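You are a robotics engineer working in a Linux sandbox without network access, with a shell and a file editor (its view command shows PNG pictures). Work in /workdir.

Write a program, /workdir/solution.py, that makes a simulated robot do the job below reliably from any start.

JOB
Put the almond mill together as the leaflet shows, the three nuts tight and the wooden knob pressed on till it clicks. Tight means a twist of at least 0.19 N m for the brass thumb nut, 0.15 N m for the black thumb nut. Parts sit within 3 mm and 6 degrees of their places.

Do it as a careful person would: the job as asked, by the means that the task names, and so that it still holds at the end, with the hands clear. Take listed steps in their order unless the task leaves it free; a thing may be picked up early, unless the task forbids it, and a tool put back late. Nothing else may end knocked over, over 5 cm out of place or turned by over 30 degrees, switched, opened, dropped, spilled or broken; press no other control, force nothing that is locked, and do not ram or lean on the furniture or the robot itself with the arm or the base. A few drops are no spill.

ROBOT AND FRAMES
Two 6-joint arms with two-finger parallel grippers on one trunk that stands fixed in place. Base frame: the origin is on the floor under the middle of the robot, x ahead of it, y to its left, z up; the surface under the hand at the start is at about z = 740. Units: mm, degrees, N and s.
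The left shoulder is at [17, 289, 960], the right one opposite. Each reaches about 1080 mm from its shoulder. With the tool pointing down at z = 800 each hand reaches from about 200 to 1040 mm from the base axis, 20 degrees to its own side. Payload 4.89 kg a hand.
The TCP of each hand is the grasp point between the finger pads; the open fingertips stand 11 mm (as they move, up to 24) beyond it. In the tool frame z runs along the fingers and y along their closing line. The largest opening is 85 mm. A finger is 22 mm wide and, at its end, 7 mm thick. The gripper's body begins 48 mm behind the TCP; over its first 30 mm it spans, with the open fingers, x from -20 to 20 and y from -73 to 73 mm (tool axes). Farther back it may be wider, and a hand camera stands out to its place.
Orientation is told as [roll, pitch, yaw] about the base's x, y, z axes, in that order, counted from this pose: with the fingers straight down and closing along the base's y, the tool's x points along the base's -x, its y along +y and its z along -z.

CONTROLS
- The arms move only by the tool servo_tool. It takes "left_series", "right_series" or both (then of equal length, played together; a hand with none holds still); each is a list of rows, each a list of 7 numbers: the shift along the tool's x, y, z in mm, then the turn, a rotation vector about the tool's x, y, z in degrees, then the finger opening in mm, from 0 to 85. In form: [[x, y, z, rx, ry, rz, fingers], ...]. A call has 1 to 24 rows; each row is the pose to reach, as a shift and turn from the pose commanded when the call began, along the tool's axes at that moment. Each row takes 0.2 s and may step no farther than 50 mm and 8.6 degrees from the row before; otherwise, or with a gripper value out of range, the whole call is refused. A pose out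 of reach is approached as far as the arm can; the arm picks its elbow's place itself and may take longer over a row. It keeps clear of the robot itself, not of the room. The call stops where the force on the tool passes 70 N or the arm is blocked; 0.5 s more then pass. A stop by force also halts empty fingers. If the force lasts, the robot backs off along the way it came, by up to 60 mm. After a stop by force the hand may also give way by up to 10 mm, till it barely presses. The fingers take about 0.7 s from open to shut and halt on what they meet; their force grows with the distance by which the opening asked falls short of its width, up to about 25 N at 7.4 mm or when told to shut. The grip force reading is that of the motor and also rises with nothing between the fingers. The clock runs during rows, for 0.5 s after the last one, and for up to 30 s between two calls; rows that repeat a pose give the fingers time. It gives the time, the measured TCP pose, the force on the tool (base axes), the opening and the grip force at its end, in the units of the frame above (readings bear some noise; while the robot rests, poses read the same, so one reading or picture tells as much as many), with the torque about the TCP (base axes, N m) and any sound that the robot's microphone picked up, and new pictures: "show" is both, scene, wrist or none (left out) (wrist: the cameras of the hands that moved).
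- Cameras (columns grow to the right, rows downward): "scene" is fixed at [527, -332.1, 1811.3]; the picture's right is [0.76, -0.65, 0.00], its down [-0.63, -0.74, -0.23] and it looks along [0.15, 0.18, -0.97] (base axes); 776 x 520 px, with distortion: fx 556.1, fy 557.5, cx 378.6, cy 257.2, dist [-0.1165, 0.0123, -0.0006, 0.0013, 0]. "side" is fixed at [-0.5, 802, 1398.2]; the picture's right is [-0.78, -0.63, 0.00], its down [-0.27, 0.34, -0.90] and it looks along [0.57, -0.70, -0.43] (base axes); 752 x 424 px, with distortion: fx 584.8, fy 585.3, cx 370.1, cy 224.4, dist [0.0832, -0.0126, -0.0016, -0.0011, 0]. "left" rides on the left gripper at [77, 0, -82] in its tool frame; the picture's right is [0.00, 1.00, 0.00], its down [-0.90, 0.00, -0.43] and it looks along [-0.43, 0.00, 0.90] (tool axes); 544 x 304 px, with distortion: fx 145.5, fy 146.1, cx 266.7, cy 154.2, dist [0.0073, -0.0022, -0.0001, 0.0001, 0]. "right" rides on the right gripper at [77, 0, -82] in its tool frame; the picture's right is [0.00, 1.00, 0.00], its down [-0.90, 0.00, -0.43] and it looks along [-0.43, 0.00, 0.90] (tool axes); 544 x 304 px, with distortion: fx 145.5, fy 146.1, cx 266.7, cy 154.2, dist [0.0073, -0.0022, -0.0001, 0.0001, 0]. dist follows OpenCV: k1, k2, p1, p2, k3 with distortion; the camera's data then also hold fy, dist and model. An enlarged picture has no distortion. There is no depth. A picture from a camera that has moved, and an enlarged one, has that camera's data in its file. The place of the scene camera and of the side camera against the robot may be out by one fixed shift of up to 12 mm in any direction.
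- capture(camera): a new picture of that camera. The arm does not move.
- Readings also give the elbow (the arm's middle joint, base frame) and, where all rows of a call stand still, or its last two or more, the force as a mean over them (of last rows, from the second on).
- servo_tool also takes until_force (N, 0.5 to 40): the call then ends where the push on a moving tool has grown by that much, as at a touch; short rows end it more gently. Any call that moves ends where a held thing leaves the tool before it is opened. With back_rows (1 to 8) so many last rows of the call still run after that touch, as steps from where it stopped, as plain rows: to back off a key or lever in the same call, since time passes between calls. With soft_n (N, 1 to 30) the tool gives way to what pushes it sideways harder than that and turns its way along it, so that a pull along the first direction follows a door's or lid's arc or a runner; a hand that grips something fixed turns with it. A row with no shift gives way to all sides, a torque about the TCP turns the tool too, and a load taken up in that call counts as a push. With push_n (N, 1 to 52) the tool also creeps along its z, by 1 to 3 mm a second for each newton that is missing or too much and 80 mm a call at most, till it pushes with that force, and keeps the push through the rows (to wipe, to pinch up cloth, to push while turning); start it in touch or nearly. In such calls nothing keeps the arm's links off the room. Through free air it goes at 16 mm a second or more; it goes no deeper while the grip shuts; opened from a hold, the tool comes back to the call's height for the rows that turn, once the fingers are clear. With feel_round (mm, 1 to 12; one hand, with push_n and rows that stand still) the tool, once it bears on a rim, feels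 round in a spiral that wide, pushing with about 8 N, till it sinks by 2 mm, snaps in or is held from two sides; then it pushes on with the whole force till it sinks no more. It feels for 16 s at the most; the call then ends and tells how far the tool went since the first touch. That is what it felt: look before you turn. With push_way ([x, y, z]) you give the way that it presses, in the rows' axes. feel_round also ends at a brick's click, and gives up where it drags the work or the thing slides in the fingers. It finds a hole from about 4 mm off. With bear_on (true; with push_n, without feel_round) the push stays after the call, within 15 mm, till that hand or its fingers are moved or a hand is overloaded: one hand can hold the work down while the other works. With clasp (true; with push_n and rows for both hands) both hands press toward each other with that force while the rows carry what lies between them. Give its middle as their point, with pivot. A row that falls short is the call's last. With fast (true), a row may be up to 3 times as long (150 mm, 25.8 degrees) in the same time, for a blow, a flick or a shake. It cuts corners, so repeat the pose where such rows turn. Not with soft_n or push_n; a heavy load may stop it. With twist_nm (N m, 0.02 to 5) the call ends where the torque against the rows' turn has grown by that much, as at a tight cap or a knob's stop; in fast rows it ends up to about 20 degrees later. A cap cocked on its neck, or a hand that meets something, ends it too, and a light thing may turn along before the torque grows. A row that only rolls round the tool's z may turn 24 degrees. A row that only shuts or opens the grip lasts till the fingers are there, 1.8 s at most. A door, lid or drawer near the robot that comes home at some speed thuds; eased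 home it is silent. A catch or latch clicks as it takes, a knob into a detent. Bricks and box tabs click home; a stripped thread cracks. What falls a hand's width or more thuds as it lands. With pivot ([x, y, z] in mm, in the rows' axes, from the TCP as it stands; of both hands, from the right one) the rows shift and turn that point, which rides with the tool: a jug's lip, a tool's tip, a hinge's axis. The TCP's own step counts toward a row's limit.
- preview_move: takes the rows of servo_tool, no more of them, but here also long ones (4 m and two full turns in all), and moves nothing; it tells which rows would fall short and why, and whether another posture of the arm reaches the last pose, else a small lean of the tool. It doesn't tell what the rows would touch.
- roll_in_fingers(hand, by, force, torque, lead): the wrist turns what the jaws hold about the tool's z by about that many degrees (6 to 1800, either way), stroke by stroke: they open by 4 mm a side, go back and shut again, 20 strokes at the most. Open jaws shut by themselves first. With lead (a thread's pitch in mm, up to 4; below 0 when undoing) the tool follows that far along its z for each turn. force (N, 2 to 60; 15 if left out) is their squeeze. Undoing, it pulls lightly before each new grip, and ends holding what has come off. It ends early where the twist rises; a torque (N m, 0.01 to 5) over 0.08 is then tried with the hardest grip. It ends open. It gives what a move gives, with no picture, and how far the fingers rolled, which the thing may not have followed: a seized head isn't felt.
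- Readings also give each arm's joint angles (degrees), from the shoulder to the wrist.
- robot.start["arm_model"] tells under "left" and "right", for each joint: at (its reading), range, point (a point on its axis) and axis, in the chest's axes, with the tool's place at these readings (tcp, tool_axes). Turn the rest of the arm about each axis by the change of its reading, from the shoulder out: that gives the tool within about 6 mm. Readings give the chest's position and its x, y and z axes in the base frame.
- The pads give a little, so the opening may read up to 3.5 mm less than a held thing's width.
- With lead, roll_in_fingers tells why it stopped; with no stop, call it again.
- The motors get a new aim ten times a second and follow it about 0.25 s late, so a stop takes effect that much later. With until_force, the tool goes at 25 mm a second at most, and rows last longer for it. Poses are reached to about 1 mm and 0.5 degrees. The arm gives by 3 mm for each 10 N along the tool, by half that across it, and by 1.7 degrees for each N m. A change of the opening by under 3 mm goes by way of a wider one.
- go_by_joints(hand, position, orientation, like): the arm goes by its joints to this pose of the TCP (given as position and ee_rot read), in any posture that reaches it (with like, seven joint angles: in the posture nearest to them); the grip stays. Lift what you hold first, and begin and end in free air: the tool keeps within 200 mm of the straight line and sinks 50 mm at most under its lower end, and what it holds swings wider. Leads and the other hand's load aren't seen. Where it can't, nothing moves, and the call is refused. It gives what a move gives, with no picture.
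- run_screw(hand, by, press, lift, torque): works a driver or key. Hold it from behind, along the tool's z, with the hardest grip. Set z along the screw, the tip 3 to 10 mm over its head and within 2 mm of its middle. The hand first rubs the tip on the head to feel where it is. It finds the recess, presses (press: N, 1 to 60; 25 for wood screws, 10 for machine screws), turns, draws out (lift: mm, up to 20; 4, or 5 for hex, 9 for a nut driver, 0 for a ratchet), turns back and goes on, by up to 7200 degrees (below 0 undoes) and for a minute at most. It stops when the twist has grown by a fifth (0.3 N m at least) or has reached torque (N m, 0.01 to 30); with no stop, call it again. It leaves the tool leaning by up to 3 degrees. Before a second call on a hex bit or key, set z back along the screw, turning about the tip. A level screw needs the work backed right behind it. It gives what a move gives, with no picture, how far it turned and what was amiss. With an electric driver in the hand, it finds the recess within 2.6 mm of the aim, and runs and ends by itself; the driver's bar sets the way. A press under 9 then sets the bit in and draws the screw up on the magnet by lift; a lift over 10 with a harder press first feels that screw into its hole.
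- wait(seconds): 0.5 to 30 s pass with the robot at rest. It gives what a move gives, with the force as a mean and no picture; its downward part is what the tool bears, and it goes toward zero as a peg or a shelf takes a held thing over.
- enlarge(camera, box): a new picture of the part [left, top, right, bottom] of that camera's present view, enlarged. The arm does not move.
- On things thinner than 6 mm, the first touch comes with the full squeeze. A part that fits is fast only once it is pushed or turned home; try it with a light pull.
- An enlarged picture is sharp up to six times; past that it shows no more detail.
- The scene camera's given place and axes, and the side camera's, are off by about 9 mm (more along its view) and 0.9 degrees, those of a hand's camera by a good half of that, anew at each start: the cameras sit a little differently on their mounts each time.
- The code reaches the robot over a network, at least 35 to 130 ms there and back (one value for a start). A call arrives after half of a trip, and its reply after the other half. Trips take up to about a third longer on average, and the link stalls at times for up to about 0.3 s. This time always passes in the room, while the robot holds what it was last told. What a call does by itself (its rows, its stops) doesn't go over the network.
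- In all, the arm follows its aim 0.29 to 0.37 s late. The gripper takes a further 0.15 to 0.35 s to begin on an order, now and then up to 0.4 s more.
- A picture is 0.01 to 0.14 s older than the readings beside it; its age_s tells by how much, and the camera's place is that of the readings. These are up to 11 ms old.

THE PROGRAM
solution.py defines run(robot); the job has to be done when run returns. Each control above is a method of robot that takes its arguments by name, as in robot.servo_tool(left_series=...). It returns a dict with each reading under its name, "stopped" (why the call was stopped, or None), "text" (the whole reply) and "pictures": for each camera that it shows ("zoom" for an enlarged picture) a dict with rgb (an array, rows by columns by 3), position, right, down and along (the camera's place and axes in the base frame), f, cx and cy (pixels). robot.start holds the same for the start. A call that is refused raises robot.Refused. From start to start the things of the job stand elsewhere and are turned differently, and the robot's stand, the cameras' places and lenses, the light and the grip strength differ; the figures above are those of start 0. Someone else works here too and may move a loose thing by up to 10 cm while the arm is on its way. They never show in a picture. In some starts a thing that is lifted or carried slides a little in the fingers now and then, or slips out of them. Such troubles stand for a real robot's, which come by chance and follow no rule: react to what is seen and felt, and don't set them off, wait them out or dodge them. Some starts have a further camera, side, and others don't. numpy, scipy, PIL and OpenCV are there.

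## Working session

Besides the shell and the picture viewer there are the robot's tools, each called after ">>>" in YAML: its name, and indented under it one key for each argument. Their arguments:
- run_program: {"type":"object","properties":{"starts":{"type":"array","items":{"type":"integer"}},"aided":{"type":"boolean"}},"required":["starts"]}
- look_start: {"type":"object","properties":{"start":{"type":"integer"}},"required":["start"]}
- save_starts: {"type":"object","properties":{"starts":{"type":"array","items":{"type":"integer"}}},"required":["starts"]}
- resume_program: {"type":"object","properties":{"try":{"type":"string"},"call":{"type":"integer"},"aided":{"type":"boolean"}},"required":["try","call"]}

Start 0 reads:
clock: 0.0
left_position: [640.9, 86.7, 1006.8]
left_ee_rot: [0.0, 0.0, 0.0]
left_contact_force: [-0.9, 0.3, -0.3]
left_wrist_torque: [-0.03, -0.01, 0.0]
left_width: 85.2
left_grasp_force: 0.0
left_joint angles: [18.3, 24.6, 0.0, 79.9, 104.4, 90.0, 18.3]
left_elbow: [226.3, 357.8, 1343.3]
right_position: [504.6, -429.9, 1074.9]
right_ee_rot: [0.0, 0.0, 0.0]
right_contact_force: [-0.8, 0.5, -0.2]
right_wrist_torque: [-0.01, 0.01, 0.02]
right_width: 84.9
right_grasp_force: 0.0
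right_joint angles: [-18.9, -8.5, 0.0, 107.8, 99.3, 90.0, -18.9]
right_elbow: [3.4, -390.4, 1379.6]
chest position: [-0.2, 0.1, 960.1]
chest axes: [[1.0, 0.0004, 0.0], [-0.0004, 1.0, 0.0], [0.0, 0.0, 1.0]]
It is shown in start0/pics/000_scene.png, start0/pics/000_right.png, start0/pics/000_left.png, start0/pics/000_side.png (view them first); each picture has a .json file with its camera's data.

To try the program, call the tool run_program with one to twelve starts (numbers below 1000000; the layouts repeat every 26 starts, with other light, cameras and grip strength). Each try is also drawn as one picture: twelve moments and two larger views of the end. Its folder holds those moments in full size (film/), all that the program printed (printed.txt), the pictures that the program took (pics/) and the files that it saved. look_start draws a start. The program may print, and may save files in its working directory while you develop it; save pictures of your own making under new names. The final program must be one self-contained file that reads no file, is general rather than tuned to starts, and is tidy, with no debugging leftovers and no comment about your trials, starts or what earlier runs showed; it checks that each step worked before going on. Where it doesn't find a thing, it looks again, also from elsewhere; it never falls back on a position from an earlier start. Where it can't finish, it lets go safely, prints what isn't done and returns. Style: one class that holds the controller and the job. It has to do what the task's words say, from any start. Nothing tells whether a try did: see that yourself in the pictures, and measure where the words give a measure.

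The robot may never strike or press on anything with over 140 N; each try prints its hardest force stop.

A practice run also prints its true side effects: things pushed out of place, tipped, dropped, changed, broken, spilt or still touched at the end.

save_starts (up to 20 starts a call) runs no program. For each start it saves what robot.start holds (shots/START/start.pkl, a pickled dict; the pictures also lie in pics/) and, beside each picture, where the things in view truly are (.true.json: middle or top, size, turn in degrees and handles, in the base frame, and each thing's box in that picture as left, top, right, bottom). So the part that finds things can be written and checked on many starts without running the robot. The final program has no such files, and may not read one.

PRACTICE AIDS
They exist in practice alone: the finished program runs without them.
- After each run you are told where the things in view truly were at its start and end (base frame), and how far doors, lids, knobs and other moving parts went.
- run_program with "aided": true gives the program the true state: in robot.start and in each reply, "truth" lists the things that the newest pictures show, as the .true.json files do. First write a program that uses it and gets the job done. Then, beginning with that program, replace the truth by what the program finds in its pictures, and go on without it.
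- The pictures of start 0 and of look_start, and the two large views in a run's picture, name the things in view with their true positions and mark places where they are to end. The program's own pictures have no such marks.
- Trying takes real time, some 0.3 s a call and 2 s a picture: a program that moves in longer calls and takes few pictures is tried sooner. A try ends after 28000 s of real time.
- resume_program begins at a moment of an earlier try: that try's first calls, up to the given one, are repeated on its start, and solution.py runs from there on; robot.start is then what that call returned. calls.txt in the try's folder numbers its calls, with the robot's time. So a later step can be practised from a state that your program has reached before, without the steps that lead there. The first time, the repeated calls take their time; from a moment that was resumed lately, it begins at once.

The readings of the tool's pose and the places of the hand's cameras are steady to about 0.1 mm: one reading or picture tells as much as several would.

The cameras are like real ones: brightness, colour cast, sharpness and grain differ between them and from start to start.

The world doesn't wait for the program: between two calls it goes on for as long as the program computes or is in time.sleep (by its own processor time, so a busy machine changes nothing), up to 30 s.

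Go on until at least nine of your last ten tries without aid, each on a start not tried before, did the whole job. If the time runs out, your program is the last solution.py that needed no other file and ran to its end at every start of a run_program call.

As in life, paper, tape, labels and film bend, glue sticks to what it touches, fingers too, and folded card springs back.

```bash
cd /workdir; ls -laR . | head -50; cat start0/pics/*.json; nproc; free -g; python3 -c "import cv2, numpy, scipy; print(cv2.__version__, numpy.__version__, scipy.__version__)"
```

```text
.:
total 16
drwxr-xr-x  4 agent agent 4096 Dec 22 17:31 .
drwxr-xr-x 22 root  root  4096 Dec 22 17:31 ..
drwxr-xr-x  2 agent agent 4096 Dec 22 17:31 pics
drwxr-xr-x  3 agent agent 4096 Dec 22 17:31 start0

./pics:
total 8
drwxr-xr-x 2 agent agent 4096 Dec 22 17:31 .
drwxr-xr-x 4 agent agent 4096 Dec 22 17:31 ..

./start0:
total 12
drwxr-xr-x 3 agent agent 4096 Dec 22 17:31 .
drwxr-xr-x 4 agent agent 4096 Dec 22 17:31 ..
drwxr-xr-x 2 agent agent 4096 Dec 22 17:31 pics

./start0/pics:
total 1464
drwxr-xr-x 2 agent agent   4096 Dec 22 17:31 .
drwxr-xr-x 3 agent agent   4096 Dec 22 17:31 ..
-rw-r--r-- 1 agent agent    270 Jan  1  1970 000_left.json
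-rw-r--r-- 1 agent agent 239625 Jan  1  1970 000_left.png
-rw-r--r-- 1 agent agent    271 Jan  1  1970 000_right.json
-rw-r--r-- 1 agent agent 229617 Jan  1  1970 000_right.png
-rw-r--r-- 1 agent agent    275 Jan  1  1970 000_scene.json
-rw-r--r-- 1 agent agent 560469 Jan  1  1970 000_scene.png
-rw-r--r-- 1 agent agent    275 Jan  1  1970 000_side.json
-rw-r--r-- 1 agent agent 435267 Jan  1  1970 000_side.png
{"position": [563.2, 87.3, 1088.6], "right": [-0.0004, 1.0, -0.0012], "down": [0.903, 0.001, 0.4296], "along": [0.4296, -0.0009, -0.903], "f": 145.5, "cx": 266.7, "cy": 154.2, "fy": 146.1, "dist": [0.0073, -0.0022, -0.0001, 0.0001, 0], "model": "radial", "age_s": 0.051}{"position": [428.2, -429.1, 1155.8], "right": [-0.0004, 1.0, -0.0013], "down": [0.903, 0.001, 0.4297], "along": [0.4297, -0.001, -0.903], "f": 145.5, "cx": 266.7, "cy": 154.2, "fy": 146.1, "dist": [0.0073, -0.0022, -0.0001, 0.0001, 0], "model": "radial", "age_s": 0.037}{"position": [527.0, -332.1, 1811.3], "right": [0.764, -0.6453, 0.0], "down": [-0.6273, -0.7427, -0.2345], "along": [0.1513, 0.1792, -0.9721], "f": 556.1, "cx": 378.6, "cy": 257.2, "fy": 557.5, "dist": [-0.1165, 0.0123, -0.0006, 0.0013, 0], "model": "radial", "age_s": 0.048}{"position": [-0.5, 802.0, 1398.2], "right": [-0.7792, -0.6268, 0.0], "down": [-0.2711, 0.3371, -0.9016], "along": [0.5651, -0.7025, -0.4326], "f": 584.8, "cx": 370.1, "cy": 224.4, "fy": 585.3, "dist": [0.0832, -0.0126, -0.0016, -0.0011, 0], "model": "radial", "age_s": 0.04}2
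               total        used        free      shared  buff/cache   available
Mem:               3           0           3           0           0           3
Swap:              0           0           0
4.12.0 2.3.5 1.16.1
```

View /workdir/start0/pics/000_scene.png

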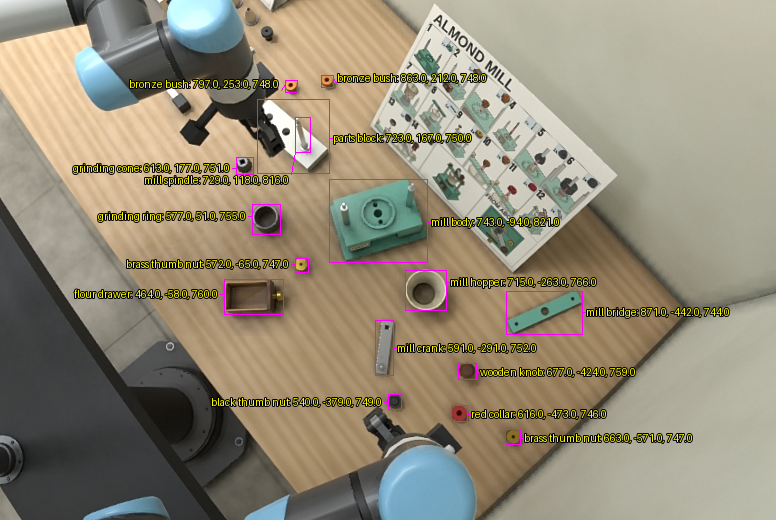

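View /workdir/start0/pics/000_right.png

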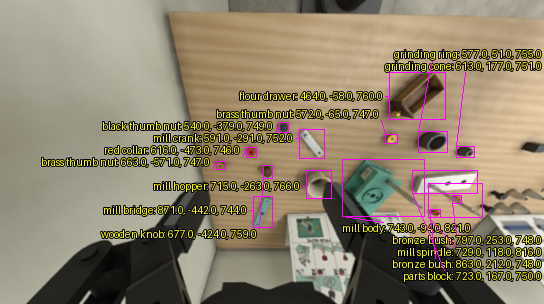

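View /workdir/start0/pics/000_left.png

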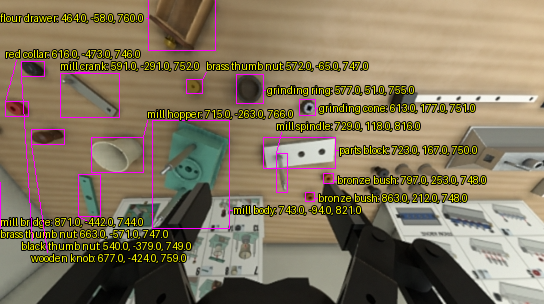

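View /workdir/start0/pics/000_side.png

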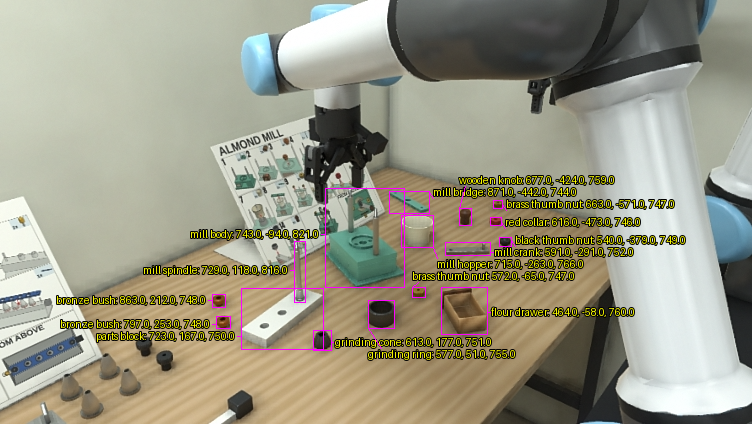

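>>> save_starts:
  starts: [0,1,2,3,4,5,6,7,8,9,10,11,12,13,14,15,16,17,18,19]

```text
shots/0: start.pkl, pics/000_scene.true.json, pics/000_right.true.json, pics/000_left.true.json, pics/000_side.true.json
shots/1: start.pkl, pics/000_scene.true.json, pics/000_right.true.json, pics/000_left.true.json, pics/000_side.true.json
shots/2: start.pkl, pics/000_scene.true.json, pics/000_right.true.json, pics/000_left.true.json, pics/000_side.true.json
shots/3: start.pkl, pics/000_scene.true.json, pics/000_right.true.json, pics/000_left.true.json, pics/000_side.true.json
shots/4: start.pkl, pics/000_scene.true.json, pics/000_right.true.json, pics/000_left.true.json, pics/000_side.true.json
shots/5: start.pkl, pics/000_scene.true.json, pics/000_right.true.json, pics/000_left.true.json, pics/000_side.true.json
shots/6: start.pkl, pics/000_scene.true.json, pics/000_right.true.json, pics/000_left.true.json, pics/000_side.true.json
shots/7: start.pkl, pics/000_scene.true.json, pics/000_right.true.json, pics/000_left.true.json, pics/000_side.true.json
shots/8: start.pkl, pics/000_scene.true.json, pics/000_right.true.json, pics/000_left.true.json, pics/000_side.true.json
shots/9: start.pkl, pics/000_scene.true.json, pics/000_right.true.json, pics/000_left.true.json, pics/000_side.true.json
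shots/10: start.pkl, pics/000_scene.true.json, pics/000_right.true.json, pics/000_left.true.json, pics/000_side.true.json
shots/11: start.pkl, pics/000_scene.true.json, pics/000_right.true.json, pics/000_left.true.json, pics/000_side.true.json
shots/12: start.pkl, pics/000_scene.true.json, pics/000_right.true.json, pics/000_left.true.json, pics/000_side.true.json
shots/13: start.pkl, pics/000_scene.true.json, pics/000_right.true.json, pics/000_left.true.json, pics/000_side.true.json
shots/14: start.pkl, pics/000_scene.true.json, pics/000_right.true.json, pics/000_left.true.json, pics/000_side.true.json
shots/15: start.pkl, pics/000_scene.true.json, pics/000_right.true.json, pics/000_left.true.json, pics/000_side.true.json
shots/16: start.pkl, pics/000_scene.true.json, pics/000_right.true.json, pics/000_left.true.json, pics/000_side.true.json
shots/17: start.pkl, pics/000_scene.true.json, pics/000_right.true.json, pics/000_left.true.json, pics/000_side.true.json
shots/18: start.pkl, pics/000_scene.true.json, pics/000_right.true.json, pics/000_left.true.json, pics/000_side.true.json
shots/19: start.pkl, pics/000_scene.true.json, pics/000_right.true.json, pics/000_left.true.json, pics/000_side.true.json
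```

```bash
cd /workdir; cat > solution.py <<'E'
from PIL import Image
def run(robot):
    print(robot.start.keys())
    for k,v in robot.start.items():
        if k!='pictures': print(k, v)
    r=robot.enlarge(camera='scene', box=[365,0,625,275])
    print(r.keys(), r['text'])
    for b in ([400,0,530,130],[470,60,600,190],[500,130,630,260],[370,80,500,210],[430,150,560,280],[320,170,450,270]):
        r=robot.enlarge(camera='scene', box=b)
    print(dir(robot))
E
```

```text
(no output)
```

>>> run_program:
  starts: [0]
  aided: true

```text
start 0: the program ran to its end; ended at 0 s after 7 calls; force stops 0; side effects: none; picture: runs/002_start0/film.png
truly, at the start (base frame, mm): mill body middle [743.0, -94.0, 821.0], turned -24.0 degrees; flour drawer middle [464.0, -58.0, 760.0], turned 51.0 degrees; bronze bush middle [797.0, 253.0, 748.0], turned 73.0 degrees; mill spindle middle [729.0, 118.0, 816.0], turned -83.0 degrees; grinding cone middle [613.0, 177.0, 751.0], turned -108.0 degrees; grinding ring middle [577.0, 51.0, 755.0], turned 11.0 degrees; mill hopper middle [715.0, -263.0, 766.0], turned 157.0 degrees; mill bridge middle [871.0, -442.0, 744.0], turned -18.0 degrees; bronze bush middle [863.0, 212.0, 748.0], turned 158.0 degrees; red collar middle [616.0, -473.0, 746.0], turned -64.0 degrees; mill crank middle [591.0, -291.0, 752.0], turned -138.0 degrees; brass thumb nut middle [663.0, -571.0, 747.0], turned 122.0 degrees; brass thumb nut middle [572.0, -65.0, 747.0], turned 179.0 degrees; black thumb nut middle [540.0, -379.0, 749.0], turned -25.0 degrees; wooden knob middle [677.0, -424.0, 759.0], turned 151.0 degrees; parts block middle [723.0, 167.0, 750.0], turned -83.0 degrees
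truly, at the end (base frame, mm): mill body middle [743.0, -94.0, 821.0], turned -24.0 degrees; flour drawer middle [464.0, -58.0, 760.0], turned 51.0 degrees; bronze bush middle [797.0, 253.0, 748.0], turned 73.0 degrees; mill spindle middle [729.0, 118.0, 816.0], turned -83.0 degrees; grinding cone middle [613.0, 177.0, 751.0], turned -108.0 degrees; grinding ring middle [577.0, 51.0, 755.0], turned 11.0 degrees; mill hopper middle [715.0, -263.0, 766.0], turned 157.0 degrees; mill bridge middle [871.0, -442.0, 744.0], turned -18.0 degrees; bronze bush middle [863.0, 212.0, 748.0], turned 158.0 degrees; red collar middle [616.0, -473.0, 746.0], turned -64.0 degrees; mill crank middle [591.0, -291.0, 752.0], turned -138.0 degrees; brass thumb nut middle [663.0, -571.0, 747.0], turned 122.0 degrees; brass thumb nut middle [572.0, -65.0, 747.0], turned 179.0 degrees; black thumb nut middle [540.0, -379.0, 749.0], turned -25.0 degrees; wooden knob middle [677.0, -424.0, 759.0], turned 151.0 degrees; parts block middle [723.0, 167.0, 750.0], turned -83.0 degrees
2.0, -65.0, 747.0], 'size': [26.0, 26.0, 14.0], 'yaw': 179.0, 'tilt': 0, 'foot_top_z': [740.0, 754.0]}, {'name': 'black thumb nut', 'centre': [540.0, -379.0, 749.0], 'size': [26.0, 26.0, 19.0], 'yaw': -25.0, 'tilt': 0, 'foot_top_z': [740.0, 759.0]}, {'name': 'wooden knob', 'centre': [677.0, -424.0, 759.0], 'size': [29.0, 29.0, 39.0], 'yaw': 151.0, 'tilt': 0, 'foot_top_z': [740.0, 779.0]}, {'name': 'parts block', 'centre': [723.0, 167.0, 750.0], 'size': [170.0, 60.0, 20.0], 'yaw': -83.0, 'tilt': 0, 'foot_top_z': [740.0, 760.0]}]
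arm_model {'left': {'at': [18.31, 24.56, 0.0, 79.87, 104.43, 90.0, 18.34], 'range': [[-170.0, 170.0], [-95.0, 112.0], [0.0, 0.0], [2.0, 164.0], [-66.0, 273.0], [-170.0, 170.0], [-175.0, 175.0]], 'point': [[60.0, 420.0, 0.0], [16.6, 289.0, 0.0], [16.6, 289.0, 0.0], [225.5, 357.8, 386.5], [585.9, 238.5, 288.9], [546.0, 118.0, 288.9], [640.9, 86.6, 188.9]], 'axis': [[0.0, 0.0, -1.0], [0.3142, 0.9493, 0.0], [0.0, 0.0, 0.0], [0.3142, 0.9493, 0.0], [-0.3142, -0.9493, 0.0], [0.9493, -0.3142, 0.0], [0.0, 0.0, 1.0]], 'slides': [False, False, False, False, False, False, False], 'tcp': [640.9, 86.5, 46.8], 'tool_axes': [[-1.0, -0.0004, 0.0], [-0.0004, 1.0, 0.0], [0.0, 0.0, -1.0]]}, 'right': {'at': [-18.86, -8.5, 0.0, 107.82, 99.33, 90.0, -18.88], 'range': [[-170.0, 170.0], [-95.0, 112.0], [0.0, 0.0], [2.0, 164.0], [-66.0, 273.0], [-170.0, 170.0], [-175.0, 175.0]], 'point': [[60.0, -420.0, 0.0], [104.6, -289.4, 0.0], [104.6, -289.4, 0.0], [2.8, -393.1, 420.3], [368.9, -518.1, 356.8], [409.9, -397.9, 356.8], [504.6, -430.2, 256.8]], 'axis': [[0.0, 0.0, 1.0], [0.3232, 0.9463, 0.0], [0.0, 0.0, 0.0], [0.3232, 0.9463, 0.0], [-0.3232, -0.9463, 0.0], [-0.9463, 0.3232, 0.0], [0.0, 0.0, -1.0]], 'slides': [False, False, False, False, False, False, False], 'tcp': [504.6, -430.2, 114.8], 'tool_axes': [[-1.0, -0.0003, 0.0], [-0.0003, 1.0, 0.0], [0.0, 0.0, -1.0]]}}
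dict_keys(['stopped', 'text', '1.81 times; it has an f, cx and cy of its own', 'truth', 'pictures']) 1.81 times; it has an f, cx and cy of its own
['Refused', '__class__', '__delattr__', '__dict__', '__dir__', '__doc__', '__eq__', '__firstlineno__', '__format__', '__ge__', '__getattr__', '__getattribute__', '__getstate__', '__gt__', '__hash__', '__init__', '__init_subclass__', '__le__', '__lt__', '__module__', '__ne__', '__new__', '__reduce__', '__reduce_ex__', '__repr__', '__setattr__', '__sizeof__', '__static_attributes__', '__str__', '__subclasshook__', '__weakref__', '_answer', '_n', 'start']
```

```bash
cd /workdir; ls -R runs | head -60; cat runs/002_start0/printed.txt | cut -c1-1500 | head -40; cat runs/002_start0/calls.txt; python3 -c "
import json
for t in json.load(open('shots/0/pics/000_scene.true.json')): print(t)
"
```

```text
runs:
002_start0

runs/002_start0:
calls.txt
film
film.png
pics
printed.txt
solution.py

runs/002_start0/film:
00_0s.png
01_0s.png
02_0s.png
03_0s.png
04_0s.png
05_0s.png
06_0s.png
07_0s.png
08_0s.png
09_0s.png
10_0s.png
11_0s.png

runs/002_start0/pics:
000_left.json
000_left.png
000_right.json
000_right.png
000_scene.json
000_scene.png
000_side.json
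000_side.png
001_zoom.json
001_zoom.png
002_zoom.json
002_zoom.png
003_zoom.json
003_zoom.png
004_zoom.json
004_zoom.png
005_zoom.json
005_zoom.png
006_zoom.json
006_zoom.png
007_zoom.json
007_zoom.png
dict_keys(['stopped', 'text', 'clock', 'left_position', 'left_ee_rot', 'left_contact_force', 'left_wrist_torque', 'left_width', 'left_grasp_force', 'left_joint angles', 'left_elbow', 'right_position', 'right_ee_rot', 'right_contact_force', 'right_wrist_torque', 'right_width', 'right_grasp_force', 'right_joint angles', 'right_elbow', 'chest position', 'chest axes', 'truth', 'pictures', 'arm_model'])
stopped None
text clock: 0.0
left_position: [640.9, 86.7, 1006.8]
left_ee_rot: [0.0, 0.0, 0.0]
left_contact_force: [-0.9, 0.3, -0.3]
left_wrist_torque: [-0.03, -0.01, 0.0]
left_width: 85.2
left_grasp_force: 0.0
left_joint angles: [18.3, 24.6, 0.0, 79.9, 104.4, 90.0, 18.3]
left_elbow: [226.3, 357.8, 1343.3]
right_position: [504.6, -429.9, 1074.9]
right_ee_rot: [0.0, 0.0, 0.0]
right_contact_force: [-0.8, 0.5, -0.2]
right_wrist_torque: [-0.01, 0.01, 0.02]
right_width: 84.9
right_grasp_force: 0.0
right_joint angles: [-18.9, -8.5, 0.0, 107.8, 99.3, 90.0, -18.9]
right_elbow: [3.4, -390.4, 1379.6]
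chest position: [-0.2, 0.1, 960.1]
chest axes: [[1.0, 0.0004, 0.0], [-0.0004, 1.0, 0.0], [0.0, 0.0, 1.0]]
clock 0.0
left_position [640.9, 86.7, 1006.8]
left_ee_rot [0.0, 0.0, 0.0]
left_contact_force [-0.9, 0.3, -0.3]
left_wrist_torque [-0.03, -0.01, 0.0]
left_width 85.2
left_grasp_force 0.0
left_joint angles [18.3, 24.6, 0.0, 79.9, 104.4, 90.0, 18.3]
left_elbow [226.3, 357.8, 1343.3]
right_position [504.6, -429.9, 1074.9]
right_ee_rot [0.0, 0.0, 0.0]
right_contact_force [-0.8, 0.5, -0.2]
right_wrist_torque [-0.01, 0.01, 0.02]
right_width 84.9
right_grasp_force 0.0
right_joint angles [-18.9, -8.5, 0.0, 107.8, 99.3, 90.0, -18.9]
right_elbow [3.4, -390.4, 1379.6]
chest position [-0.2, 0.1, 960.1]
chest axes [[1.0, 0.0004, 0.0], [-0.0004, 1.0, 0.0], [0.0, 0.0, 1.0]]
1 0.1 s enlarge
2 0.1 s enlarge
3 0.2 s enlarge
4 0.3 s enlarge
5 0.3 s enlarge
6 0.4 s enlarge
7 0.5 s enlarge
time_s
things
```

```bash
cd /workdir; python3 -c "
import json
d=json.load(open('shots/0/pics/000_scene.true.json'))
for t in d['things']: print(t)
"; file runs/002_start0/pics/*.png; cat runs/002_start0/pics/001_zoom.json
```

```text
{'name': 'mill body', 'centre': [743.0, -94.0, 821.0], 'size': [170.0, 120.0, 163.0], 'yaw': -24.0, 'tilt': 0, 'foot_top_z': [740.0, 903.0], 'box': [329, 179, 427, 262]}
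{'name': 'flour drawer', 'centre': [464.0, -58.0, 760.0], 'size': [59.0, 109.0, 40.0], 'yaw': 51.0, 'tilt': 0, 'foot_top_z': [740.0, 780.0], 'box': [224, 279, 283, 314]}
{'name': 'bronze bush', 'centre': [797.0, 253.0, 748.0], 'size': [24.0, 24.0, 17.0], 'yaw': 73.0, 'tilt': 0, 'foot_top_z': [740.0, 757.0], 'box': [285, 80, 297, 92]}
{'name': 'mill spindle', 'centre': [729.0, 118.0, 816.0], 'size': [18.0, 18.0, 143.0], 'yaw': -83.0, 'tilt': 0, 'foot_top_z': [745.0, 888.0], 'box': [295, 117, 310, 152]}
{'name': 'grinding cone', 'centre': [613.0, 177.0, 751.0], 'size': [31.0, 31.0, 22.0], 'yaw': -108.0, 'tilt': 0, 'foot_top_z': [740.0, 762.0], 'box': [236, 157, 253, 174]}
{'name': 'grinding ring', 'centre': [577.0, 51.0, 755.0], 'size': [52.0, 51.0, 30.0], 'yaw': 11.0, 'tilt': 0, 'foot_top_z': [740.0, 770.0], 'box': [252, 204, 280, 234]}
{'name': 'mill hopper', 'centre': [715.0, -263.0, 766.0], 'size': [77.0, 77.0, 53.0], 'yaw': 157.0, 'tilt': 0, 'foot_top_z': [740.0, 793.0], 'box': [405, 270, 446, 310]}
{'name': 'mill bridge', 'centre': [871.0, -442.0, 744.0], 'size': [152.0, 26.0, 8.0], 'yaw': -18.0, 'tilt': 0, 'foot_top_z': [740.0, 748.0], 'box': [506, 291, 582, 334]}
{'name': 'bronze bush', 'centre': [863.0, 212.0, 748.0], 'size': [24.0, 24.0, 17.0], 'yaw': 158.0, 'tilt': 0, 'foot_top_z': [740.0, 757.0], 'box': [321, 75, 333, 87]}
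{'name': 'red collar', 'centre': [616.0, -473.0, 746.0], 'size': [29.0, 29.0, 12.0], 'yaw': -64.0, 'tilt': 0, 'foot_top_z': [740.0, 752.0], 'box': [451, 405, 467, 421]}
{'name': 'mill crank', 'centre': [591.0, -291.0, 752.0], 'size': [100.0, 22.0, 24.0], 'yaw': -138.0, 'tilt': 0, 'foot_top_z': [740.0, 764.0], 'box': [375, 320, 393, 375]}
{'name': 'brass thumb nut', 'centre': [663.0, -571.0, 747.0], 'size': [26.0, 26.0, 14.0], 'yaw': 122.0, 'tilt': 0, 'foot_top_z': [740.0, 754.0], 'box': [505, 429, 520, 444]}
{'name': 'brass thumb nut', 'centre': [572.0, -65.0, 747.0], 'size': [26.0, 26.0, 14.0], 'yaw': 179.0, 'tilt': 0, 'foot_top_z': [740.0, 754.0], 'box': [295, 258, 308, 272]}
{'name': 'black thumb nut', 'centre': [540.0, -379.0, 749.0], 'size': [26.0, 26.0, 19.0], 'yaw': -25.0, 'tilt': 0, 'foot_top_z': [740.0, 759.0], 'box': [388, 394, 401, 409]}
{'name': 'wooden knob', 'centre': [677.0, -424.0, 759.0], 'size': [29.0, 29.0, 39.0], 'yaw': 151.0, 'tilt': 0, 'foot_top_z': [740.0, 779.0], 'box': [458, 363, 476, 379]}
{'name': 'parts block', 'centre': [723.0, 167.0, 750.0], 'size': [170.0, 60.0, 20.0], 'yaw': -83.0, 'tilt': 0, 'foot_top_z': [740.0, 760.0], 'box': [257, 99, 329, 173]}
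{"position": [527.0, -332.1, 1811.3], "right": [0.764, -0.6453, 0.0], "down": [-0.6273, -0.7427, -0.2345], "along": [0.1513, 0.1792, -0.9721], "f": 1004.4, "cx": 167.1, "cy": 486.3, "age_s": 0.052}bash: file: command not found
```

View /workdir/runs/002_start0/pics/001_zoom.png

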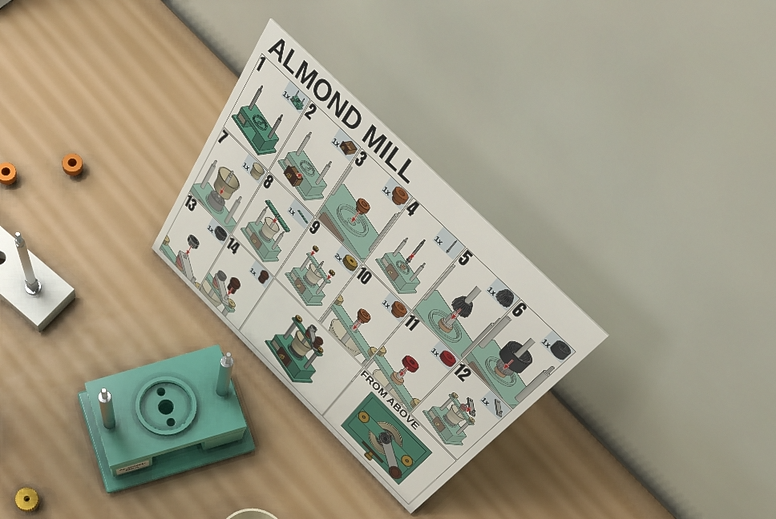

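View /workdir/runs/002_start0/pics/002_zoom.png

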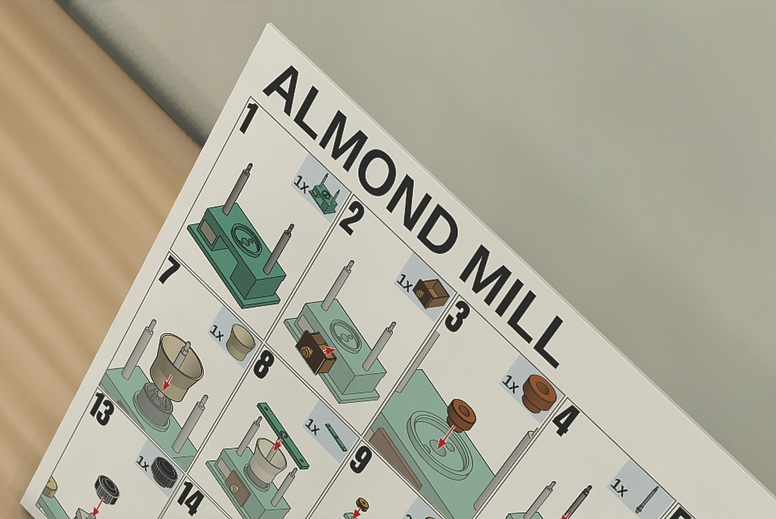

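View /workdir/runs/002_start0/pics/007_zoom.png

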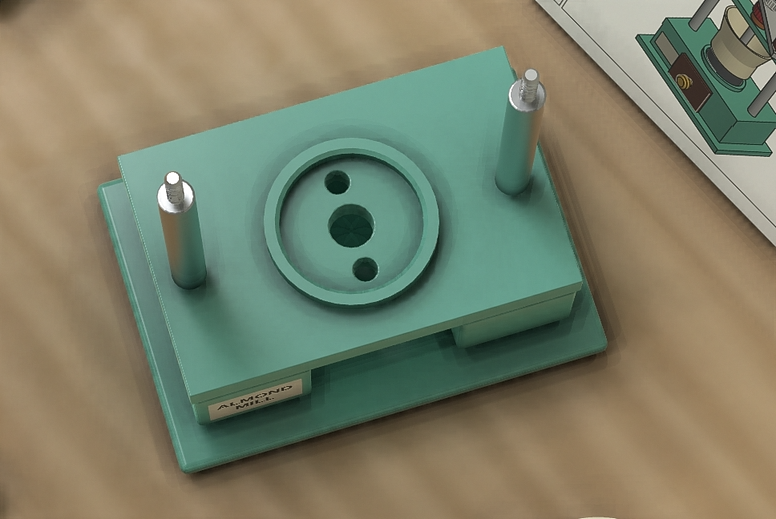

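```bash
cd /workdir; cat > solution.py <<'E'
def run(robot):
    for y in range(0,280,70):
        for x in range(360,620,100):
            robot.enlarge(camera='scene', box=[x,y,x+129,y+86])
    for t in robot.start['truth']:
        print(t)
    import json
    for cam,boxes in (('scene',[[215,255,344,341],[220,150,349,236],[240,70,369,156],[360,300,489,386],[380,360,509,446],[480,270,609,356],[380,250,509,336]]),
                      ('side',[[320,180,445,250],[320,225,445,295],[360,275,485,345],[410,185,535,255],[420,215,545,285],[205,270,330,340],[250,235,375,305],[290,290,415,360]])):
        for b in boxes: robot.enlarge(camera=cam, box=b)
E
```

```text
(no output)
```

>>> run_program:
  starts: [0]
  aided: true

```text
start 0: the program ran to its end; ended at 2 s after 27 calls; force stops 0; side effects: none; picture: runs/003_start0/film.png
truly, at the start (base frame, mm): mill body middle [743.0, -94.0, 821.0], turned -24.0 degrees; flour drawer middle [464.0, -58.0, 760.0], turned 51.0 degrees; bronze bush middle [797.0, 253.0, 748.0], turned 73.0 degrees; mill spindle middle [729.0, 118.0, 816.0], turned -83.0 degrees; grinding cone middle [613.0, 177.0, 751.0], turned -108.0 degrees; grinding ring middle [577.0, 51.0, 755.0], turned 11.0 degrees; mill hopper middle [715.0, -263.0, 766.0], turned 157.0 degrees; mill bridge middle [871.0, -442.0, 744.0], turned -18.0 degrees; bronze bush middle [863.0, 212.0, 748.0], turned 158.0 degrees; red collar middle [616.0, -473.0, 746.0], turned -64.0 degrees; mill crank middle [591.0, -291.0, 752.0], turned -138.0 degrees; brass thumb nut middle [663.0, -571.0, 747.0], turned 122.0 degrees; brass thumb nut middle [572.0, -65.0, 747.0], turned 179.0 degrees; black thumb nut middle [540.0, -379.0, 749.0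], turned -25.0 degrees; wooden knob middle [677.0, -424.0, 759.0], turned 151.0 degrees; parts block middle [723.0, 167.0, 750.0], turned -83.0 degrees
truly, at the end (base frame, mm): mill body middle [743.0, -94.0, 821.0], turned -24.0 degrees; flour drawer middle [464.0, -58.0, 760.0], turned 51.0 degrees; bronze bush middle [797.0, 253.0, 748.0], turned 73.0 degrees; mill spindle middle [729.0, 118.0, 816.0], turned -83.0 degrees; grinding cone middle [613.0, 177.0, 751.0], turned -108.0 degrees; grinding ring middle [577.0, 51.0, 755.0], turned 11.0 degrees; mill hopper middle [715.0, -263.0, 766.0], turned 157.0 degrees; mill bridge middle [871.0, -442.0, 744.0], turned -18.0 degrees; bronze bush middle [863.0, 212.0, 748.0], turned 158.0 degrees; red collar middle [616.0, -473.0, 746.0], turned -64.0 degrees; mill crank middle [591.0, -291.0, 752.0], turned -138.0 degrees; brass thumb nut middle [663.0, -571.0, 747.0], turned 122.0 degrees; brass thumb nut middle [572.0, -65.0, 747.0], turned 179.0 degrees; black thumb nut middle [540.0, -379.0, 749.0], turned -25.0 degrees; wooden knob middle [677.0, -424.0, 759.0], turned 151.0 degrees; parts block middle [723.0, 167.0, 750.0], turned -83.0 degrees
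{'name': 'mill body', 'centre': [743.0, -94.0, 821.0], 'size': [170.0, 120.0, 163.0], 'yaw': -24.0, 'tilt': 0, 'foot_top_z': [740.0, 903.0]}
{'name': 'flour drawer', 'centre': [464.0, -58.0, 760.0], 'size': [59.0, 109.0, 40.0], 'yaw': 51.0, 'tilt': 0, 'foot_top_z': [740.0, 780.0]}
{'name': 'bronze bush', 'centre': [797.0, 253.0, 748.0], 'size': [24.0, 24.0, 17.0], 'yaw': 73.0, 'tilt': 0, 'foot_top_z': [740.0, 757.0]}
{'name': 'mill spindle', 'centre': [729.0, 118.0, 816.0], 'size': [18.0, 18.0, 143.0], 'yaw': -83.0, 'tilt': 0, 'foot_top_z': [745.0, 888.0]}
{'name': 'grinding cone', 'centre': [613.0, 177.0, 751.0], 'size': [31.0, 31.0, 22.0], 'yaw': -108.0, 'tilt': 0, 'foot_top_z': [740.0, 762.0]}
{'name': 'grinding ring', 'centre': [577.0, 51.0, 755.0], 'size': [52.0, 51.0, 30.0], 'yaw': 11.0, 'tilt': 0, 'foot_top_z': [740.0, 770.0]}
{'name': 'mill hopper', 'centre': [715.0, -263.0, 766.0], 'size': [77.0, 77.0, 53.0], 'yaw': 157.0, 'tilt': 0, 'foot_top_z': [740.0, 793.0]}
{'name': 'mill bridge', 'centre': [871.0, -442.0, 744.0], 'size': [152.0, 26.0, 8.0], 'yaw': -18.0, 'tilt': 0, 'foot_top_z': [740.0, 748.0]}
{'name': 'bronze bush', 'centre': [863.0, 212.0, 748.0], 'size': [24.0, 24.0, 17.0], 'yaw': 158.0, 'tilt': 0, 'foot_top_z': [740.0, 757.0]}
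{'name': 'red collar', 'centre': [616.0, -473.0, 746.0], 'size': [29.0, 29.0, 12.0], 'yaw': -64.0, 'tilt': 0, 'foot_top_z': [740.0, 752.0]}
{'name': 'mill crank', 'centre': [591.0, -291.0, 752.0], 'size': [100.0, 22.0, 24.0], 'yaw': -138.0, 'tilt': 0, 'foot_top_z': [740.0, 764.0]}
{'name': 'brass thumb nut', 'centre': [663.0, -571.0, 747.0], 'size': [26.0, 26.0, 14.0], 'yaw': 122.0, 'tilt': 0, 'foot_top_z': [740.0, 754.0]}
{'name': 'brass thumb nut', 'centre': [572.0, -65.0, 747.0], 'size': [26.0, 26.0, 14.0], 'yaw': 179.0, 'tilt': 0, 'foot_top_z': [740.0, 754.0]}
{'name': 'black thumb nut', 'centre': [540.0, -379.0, 749.0], 'size': [26.0, 26.0, 19.0], 'yaw': -25.0, 'tilt': 0, 'foot_top_z': [740.0, 759.0]}
{'name': 'wooden knob', 'centre': [677.0, -424.0, 759.0], 'size': [29.0, 29.0, 39.0], 'yaw': 151.0, 'tilt': 0, 'foot_top_z': [740.0, 779.0]}
{'name': 'parts block', 'centre': [723.0, 167.0, 750.0], 'size': [170.0, 60.0, 20.0], 'yaw': -83.0, 'tilt': 0, 'foot_top_z': [740.0, 760.0]}
```

```bash
cd /workdir; mkdir -p dev; cat > dev/mosaic.py <<'E'
import json,cv2,numpy as np
d='runs/003_start0/pics/'
c1=json.load(open('runs/002_start0/pics/001_zoom.json'))
corn=np.array([[271,18],[608,336],[411,515],[152,247]],float)
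n=(corn-[c1['cx'],c1['cy']])/c1['f']
W,H=2100,1500
Hm=cv2.getPerspectiveTransform(np.float32([[0,0],[W,0],[W,H],[0,H]]),np.float32(n))
acc=np.zeros((H,W,3));w=np.zeros((H,W))
for i in range(1,13):
    c=json.load(open(d+'%03d_zoom.json'%i)); im=cv2.imread(d+'%03d_zoom.png'%i)
    K=np.array([[c['f'],0,c['cx']],[0,c['f'],c['cy']],[0,0,1]])
    m=np.zeros(im.shape[:2],np.float32); m[4:-4,4:-4]=1; m=cv2.distanceTransform(m.astype(np.uint8),cv2.DIST_L2,3)**3
    a=cv2.warpPerspective(im,K@Hm,(W,H),flags=cv2.WARP_INVERSE_MAP|cv2.INTER_CUBIC)
    mm=cv2.warpPerspective(m,K@Hm,(W,H),flags=cv2.WARP_INVERSE_MAP)
    acc+=a*mm[...,None]; w+=mm
o=(acc/np.maximum(w,1e-9)[...,None]).astype(np.uint8)
cv2.imwrite('dev/leaf.png',o)
cv2.imwrite('dev/leaf_a.png',o[130:1060,:1070]);cv2.imwrite('dev/leaf_b.png',o[130:1060,1030:]);cv2.imwrite('dev/leaf_c.png',o[1000:,:])
ims=[cv2.imread(d+'%03d_zoom.png'%i) for i in range(13,20)]
print([i.shape for i in ims])
def grid(ims,n):
    h=max(i.shape[0] for i in ims);w=max(i.shape[1] for i in ims)
    ims=[cv2.copyMakeBorder(i,0,h-i.shape[0],0,w-i.shape[1],0) for i in ims]
    while len(ims)%n: ims.append(ims[0]*0)
    return np.vstack([np.hstack(ims[k:k+n]) for k in range(0,len(ims),n)])
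cv2.imwrite('dev/a.png',grid(ims[:4],2));cv2.imwrite('dev/b.png',grid(ims[4:],2))
ims=[cv2.imread(d+'%03d_zoom.png'%i) for i in range(20,28)]
cv2.imwrite('dev/c.png',grid(ims[:4],2));cv2.imwrite('dev/d.png',grid(ims[4:],2))
E
python3 dev/mosaic.py
```

```text
[(519, 776, 3), (519, 776, 3), (519, 776, 3), (519, 776, 3), (519, 776, 3), (519, 776, 3), (519, 776, 3)]
```

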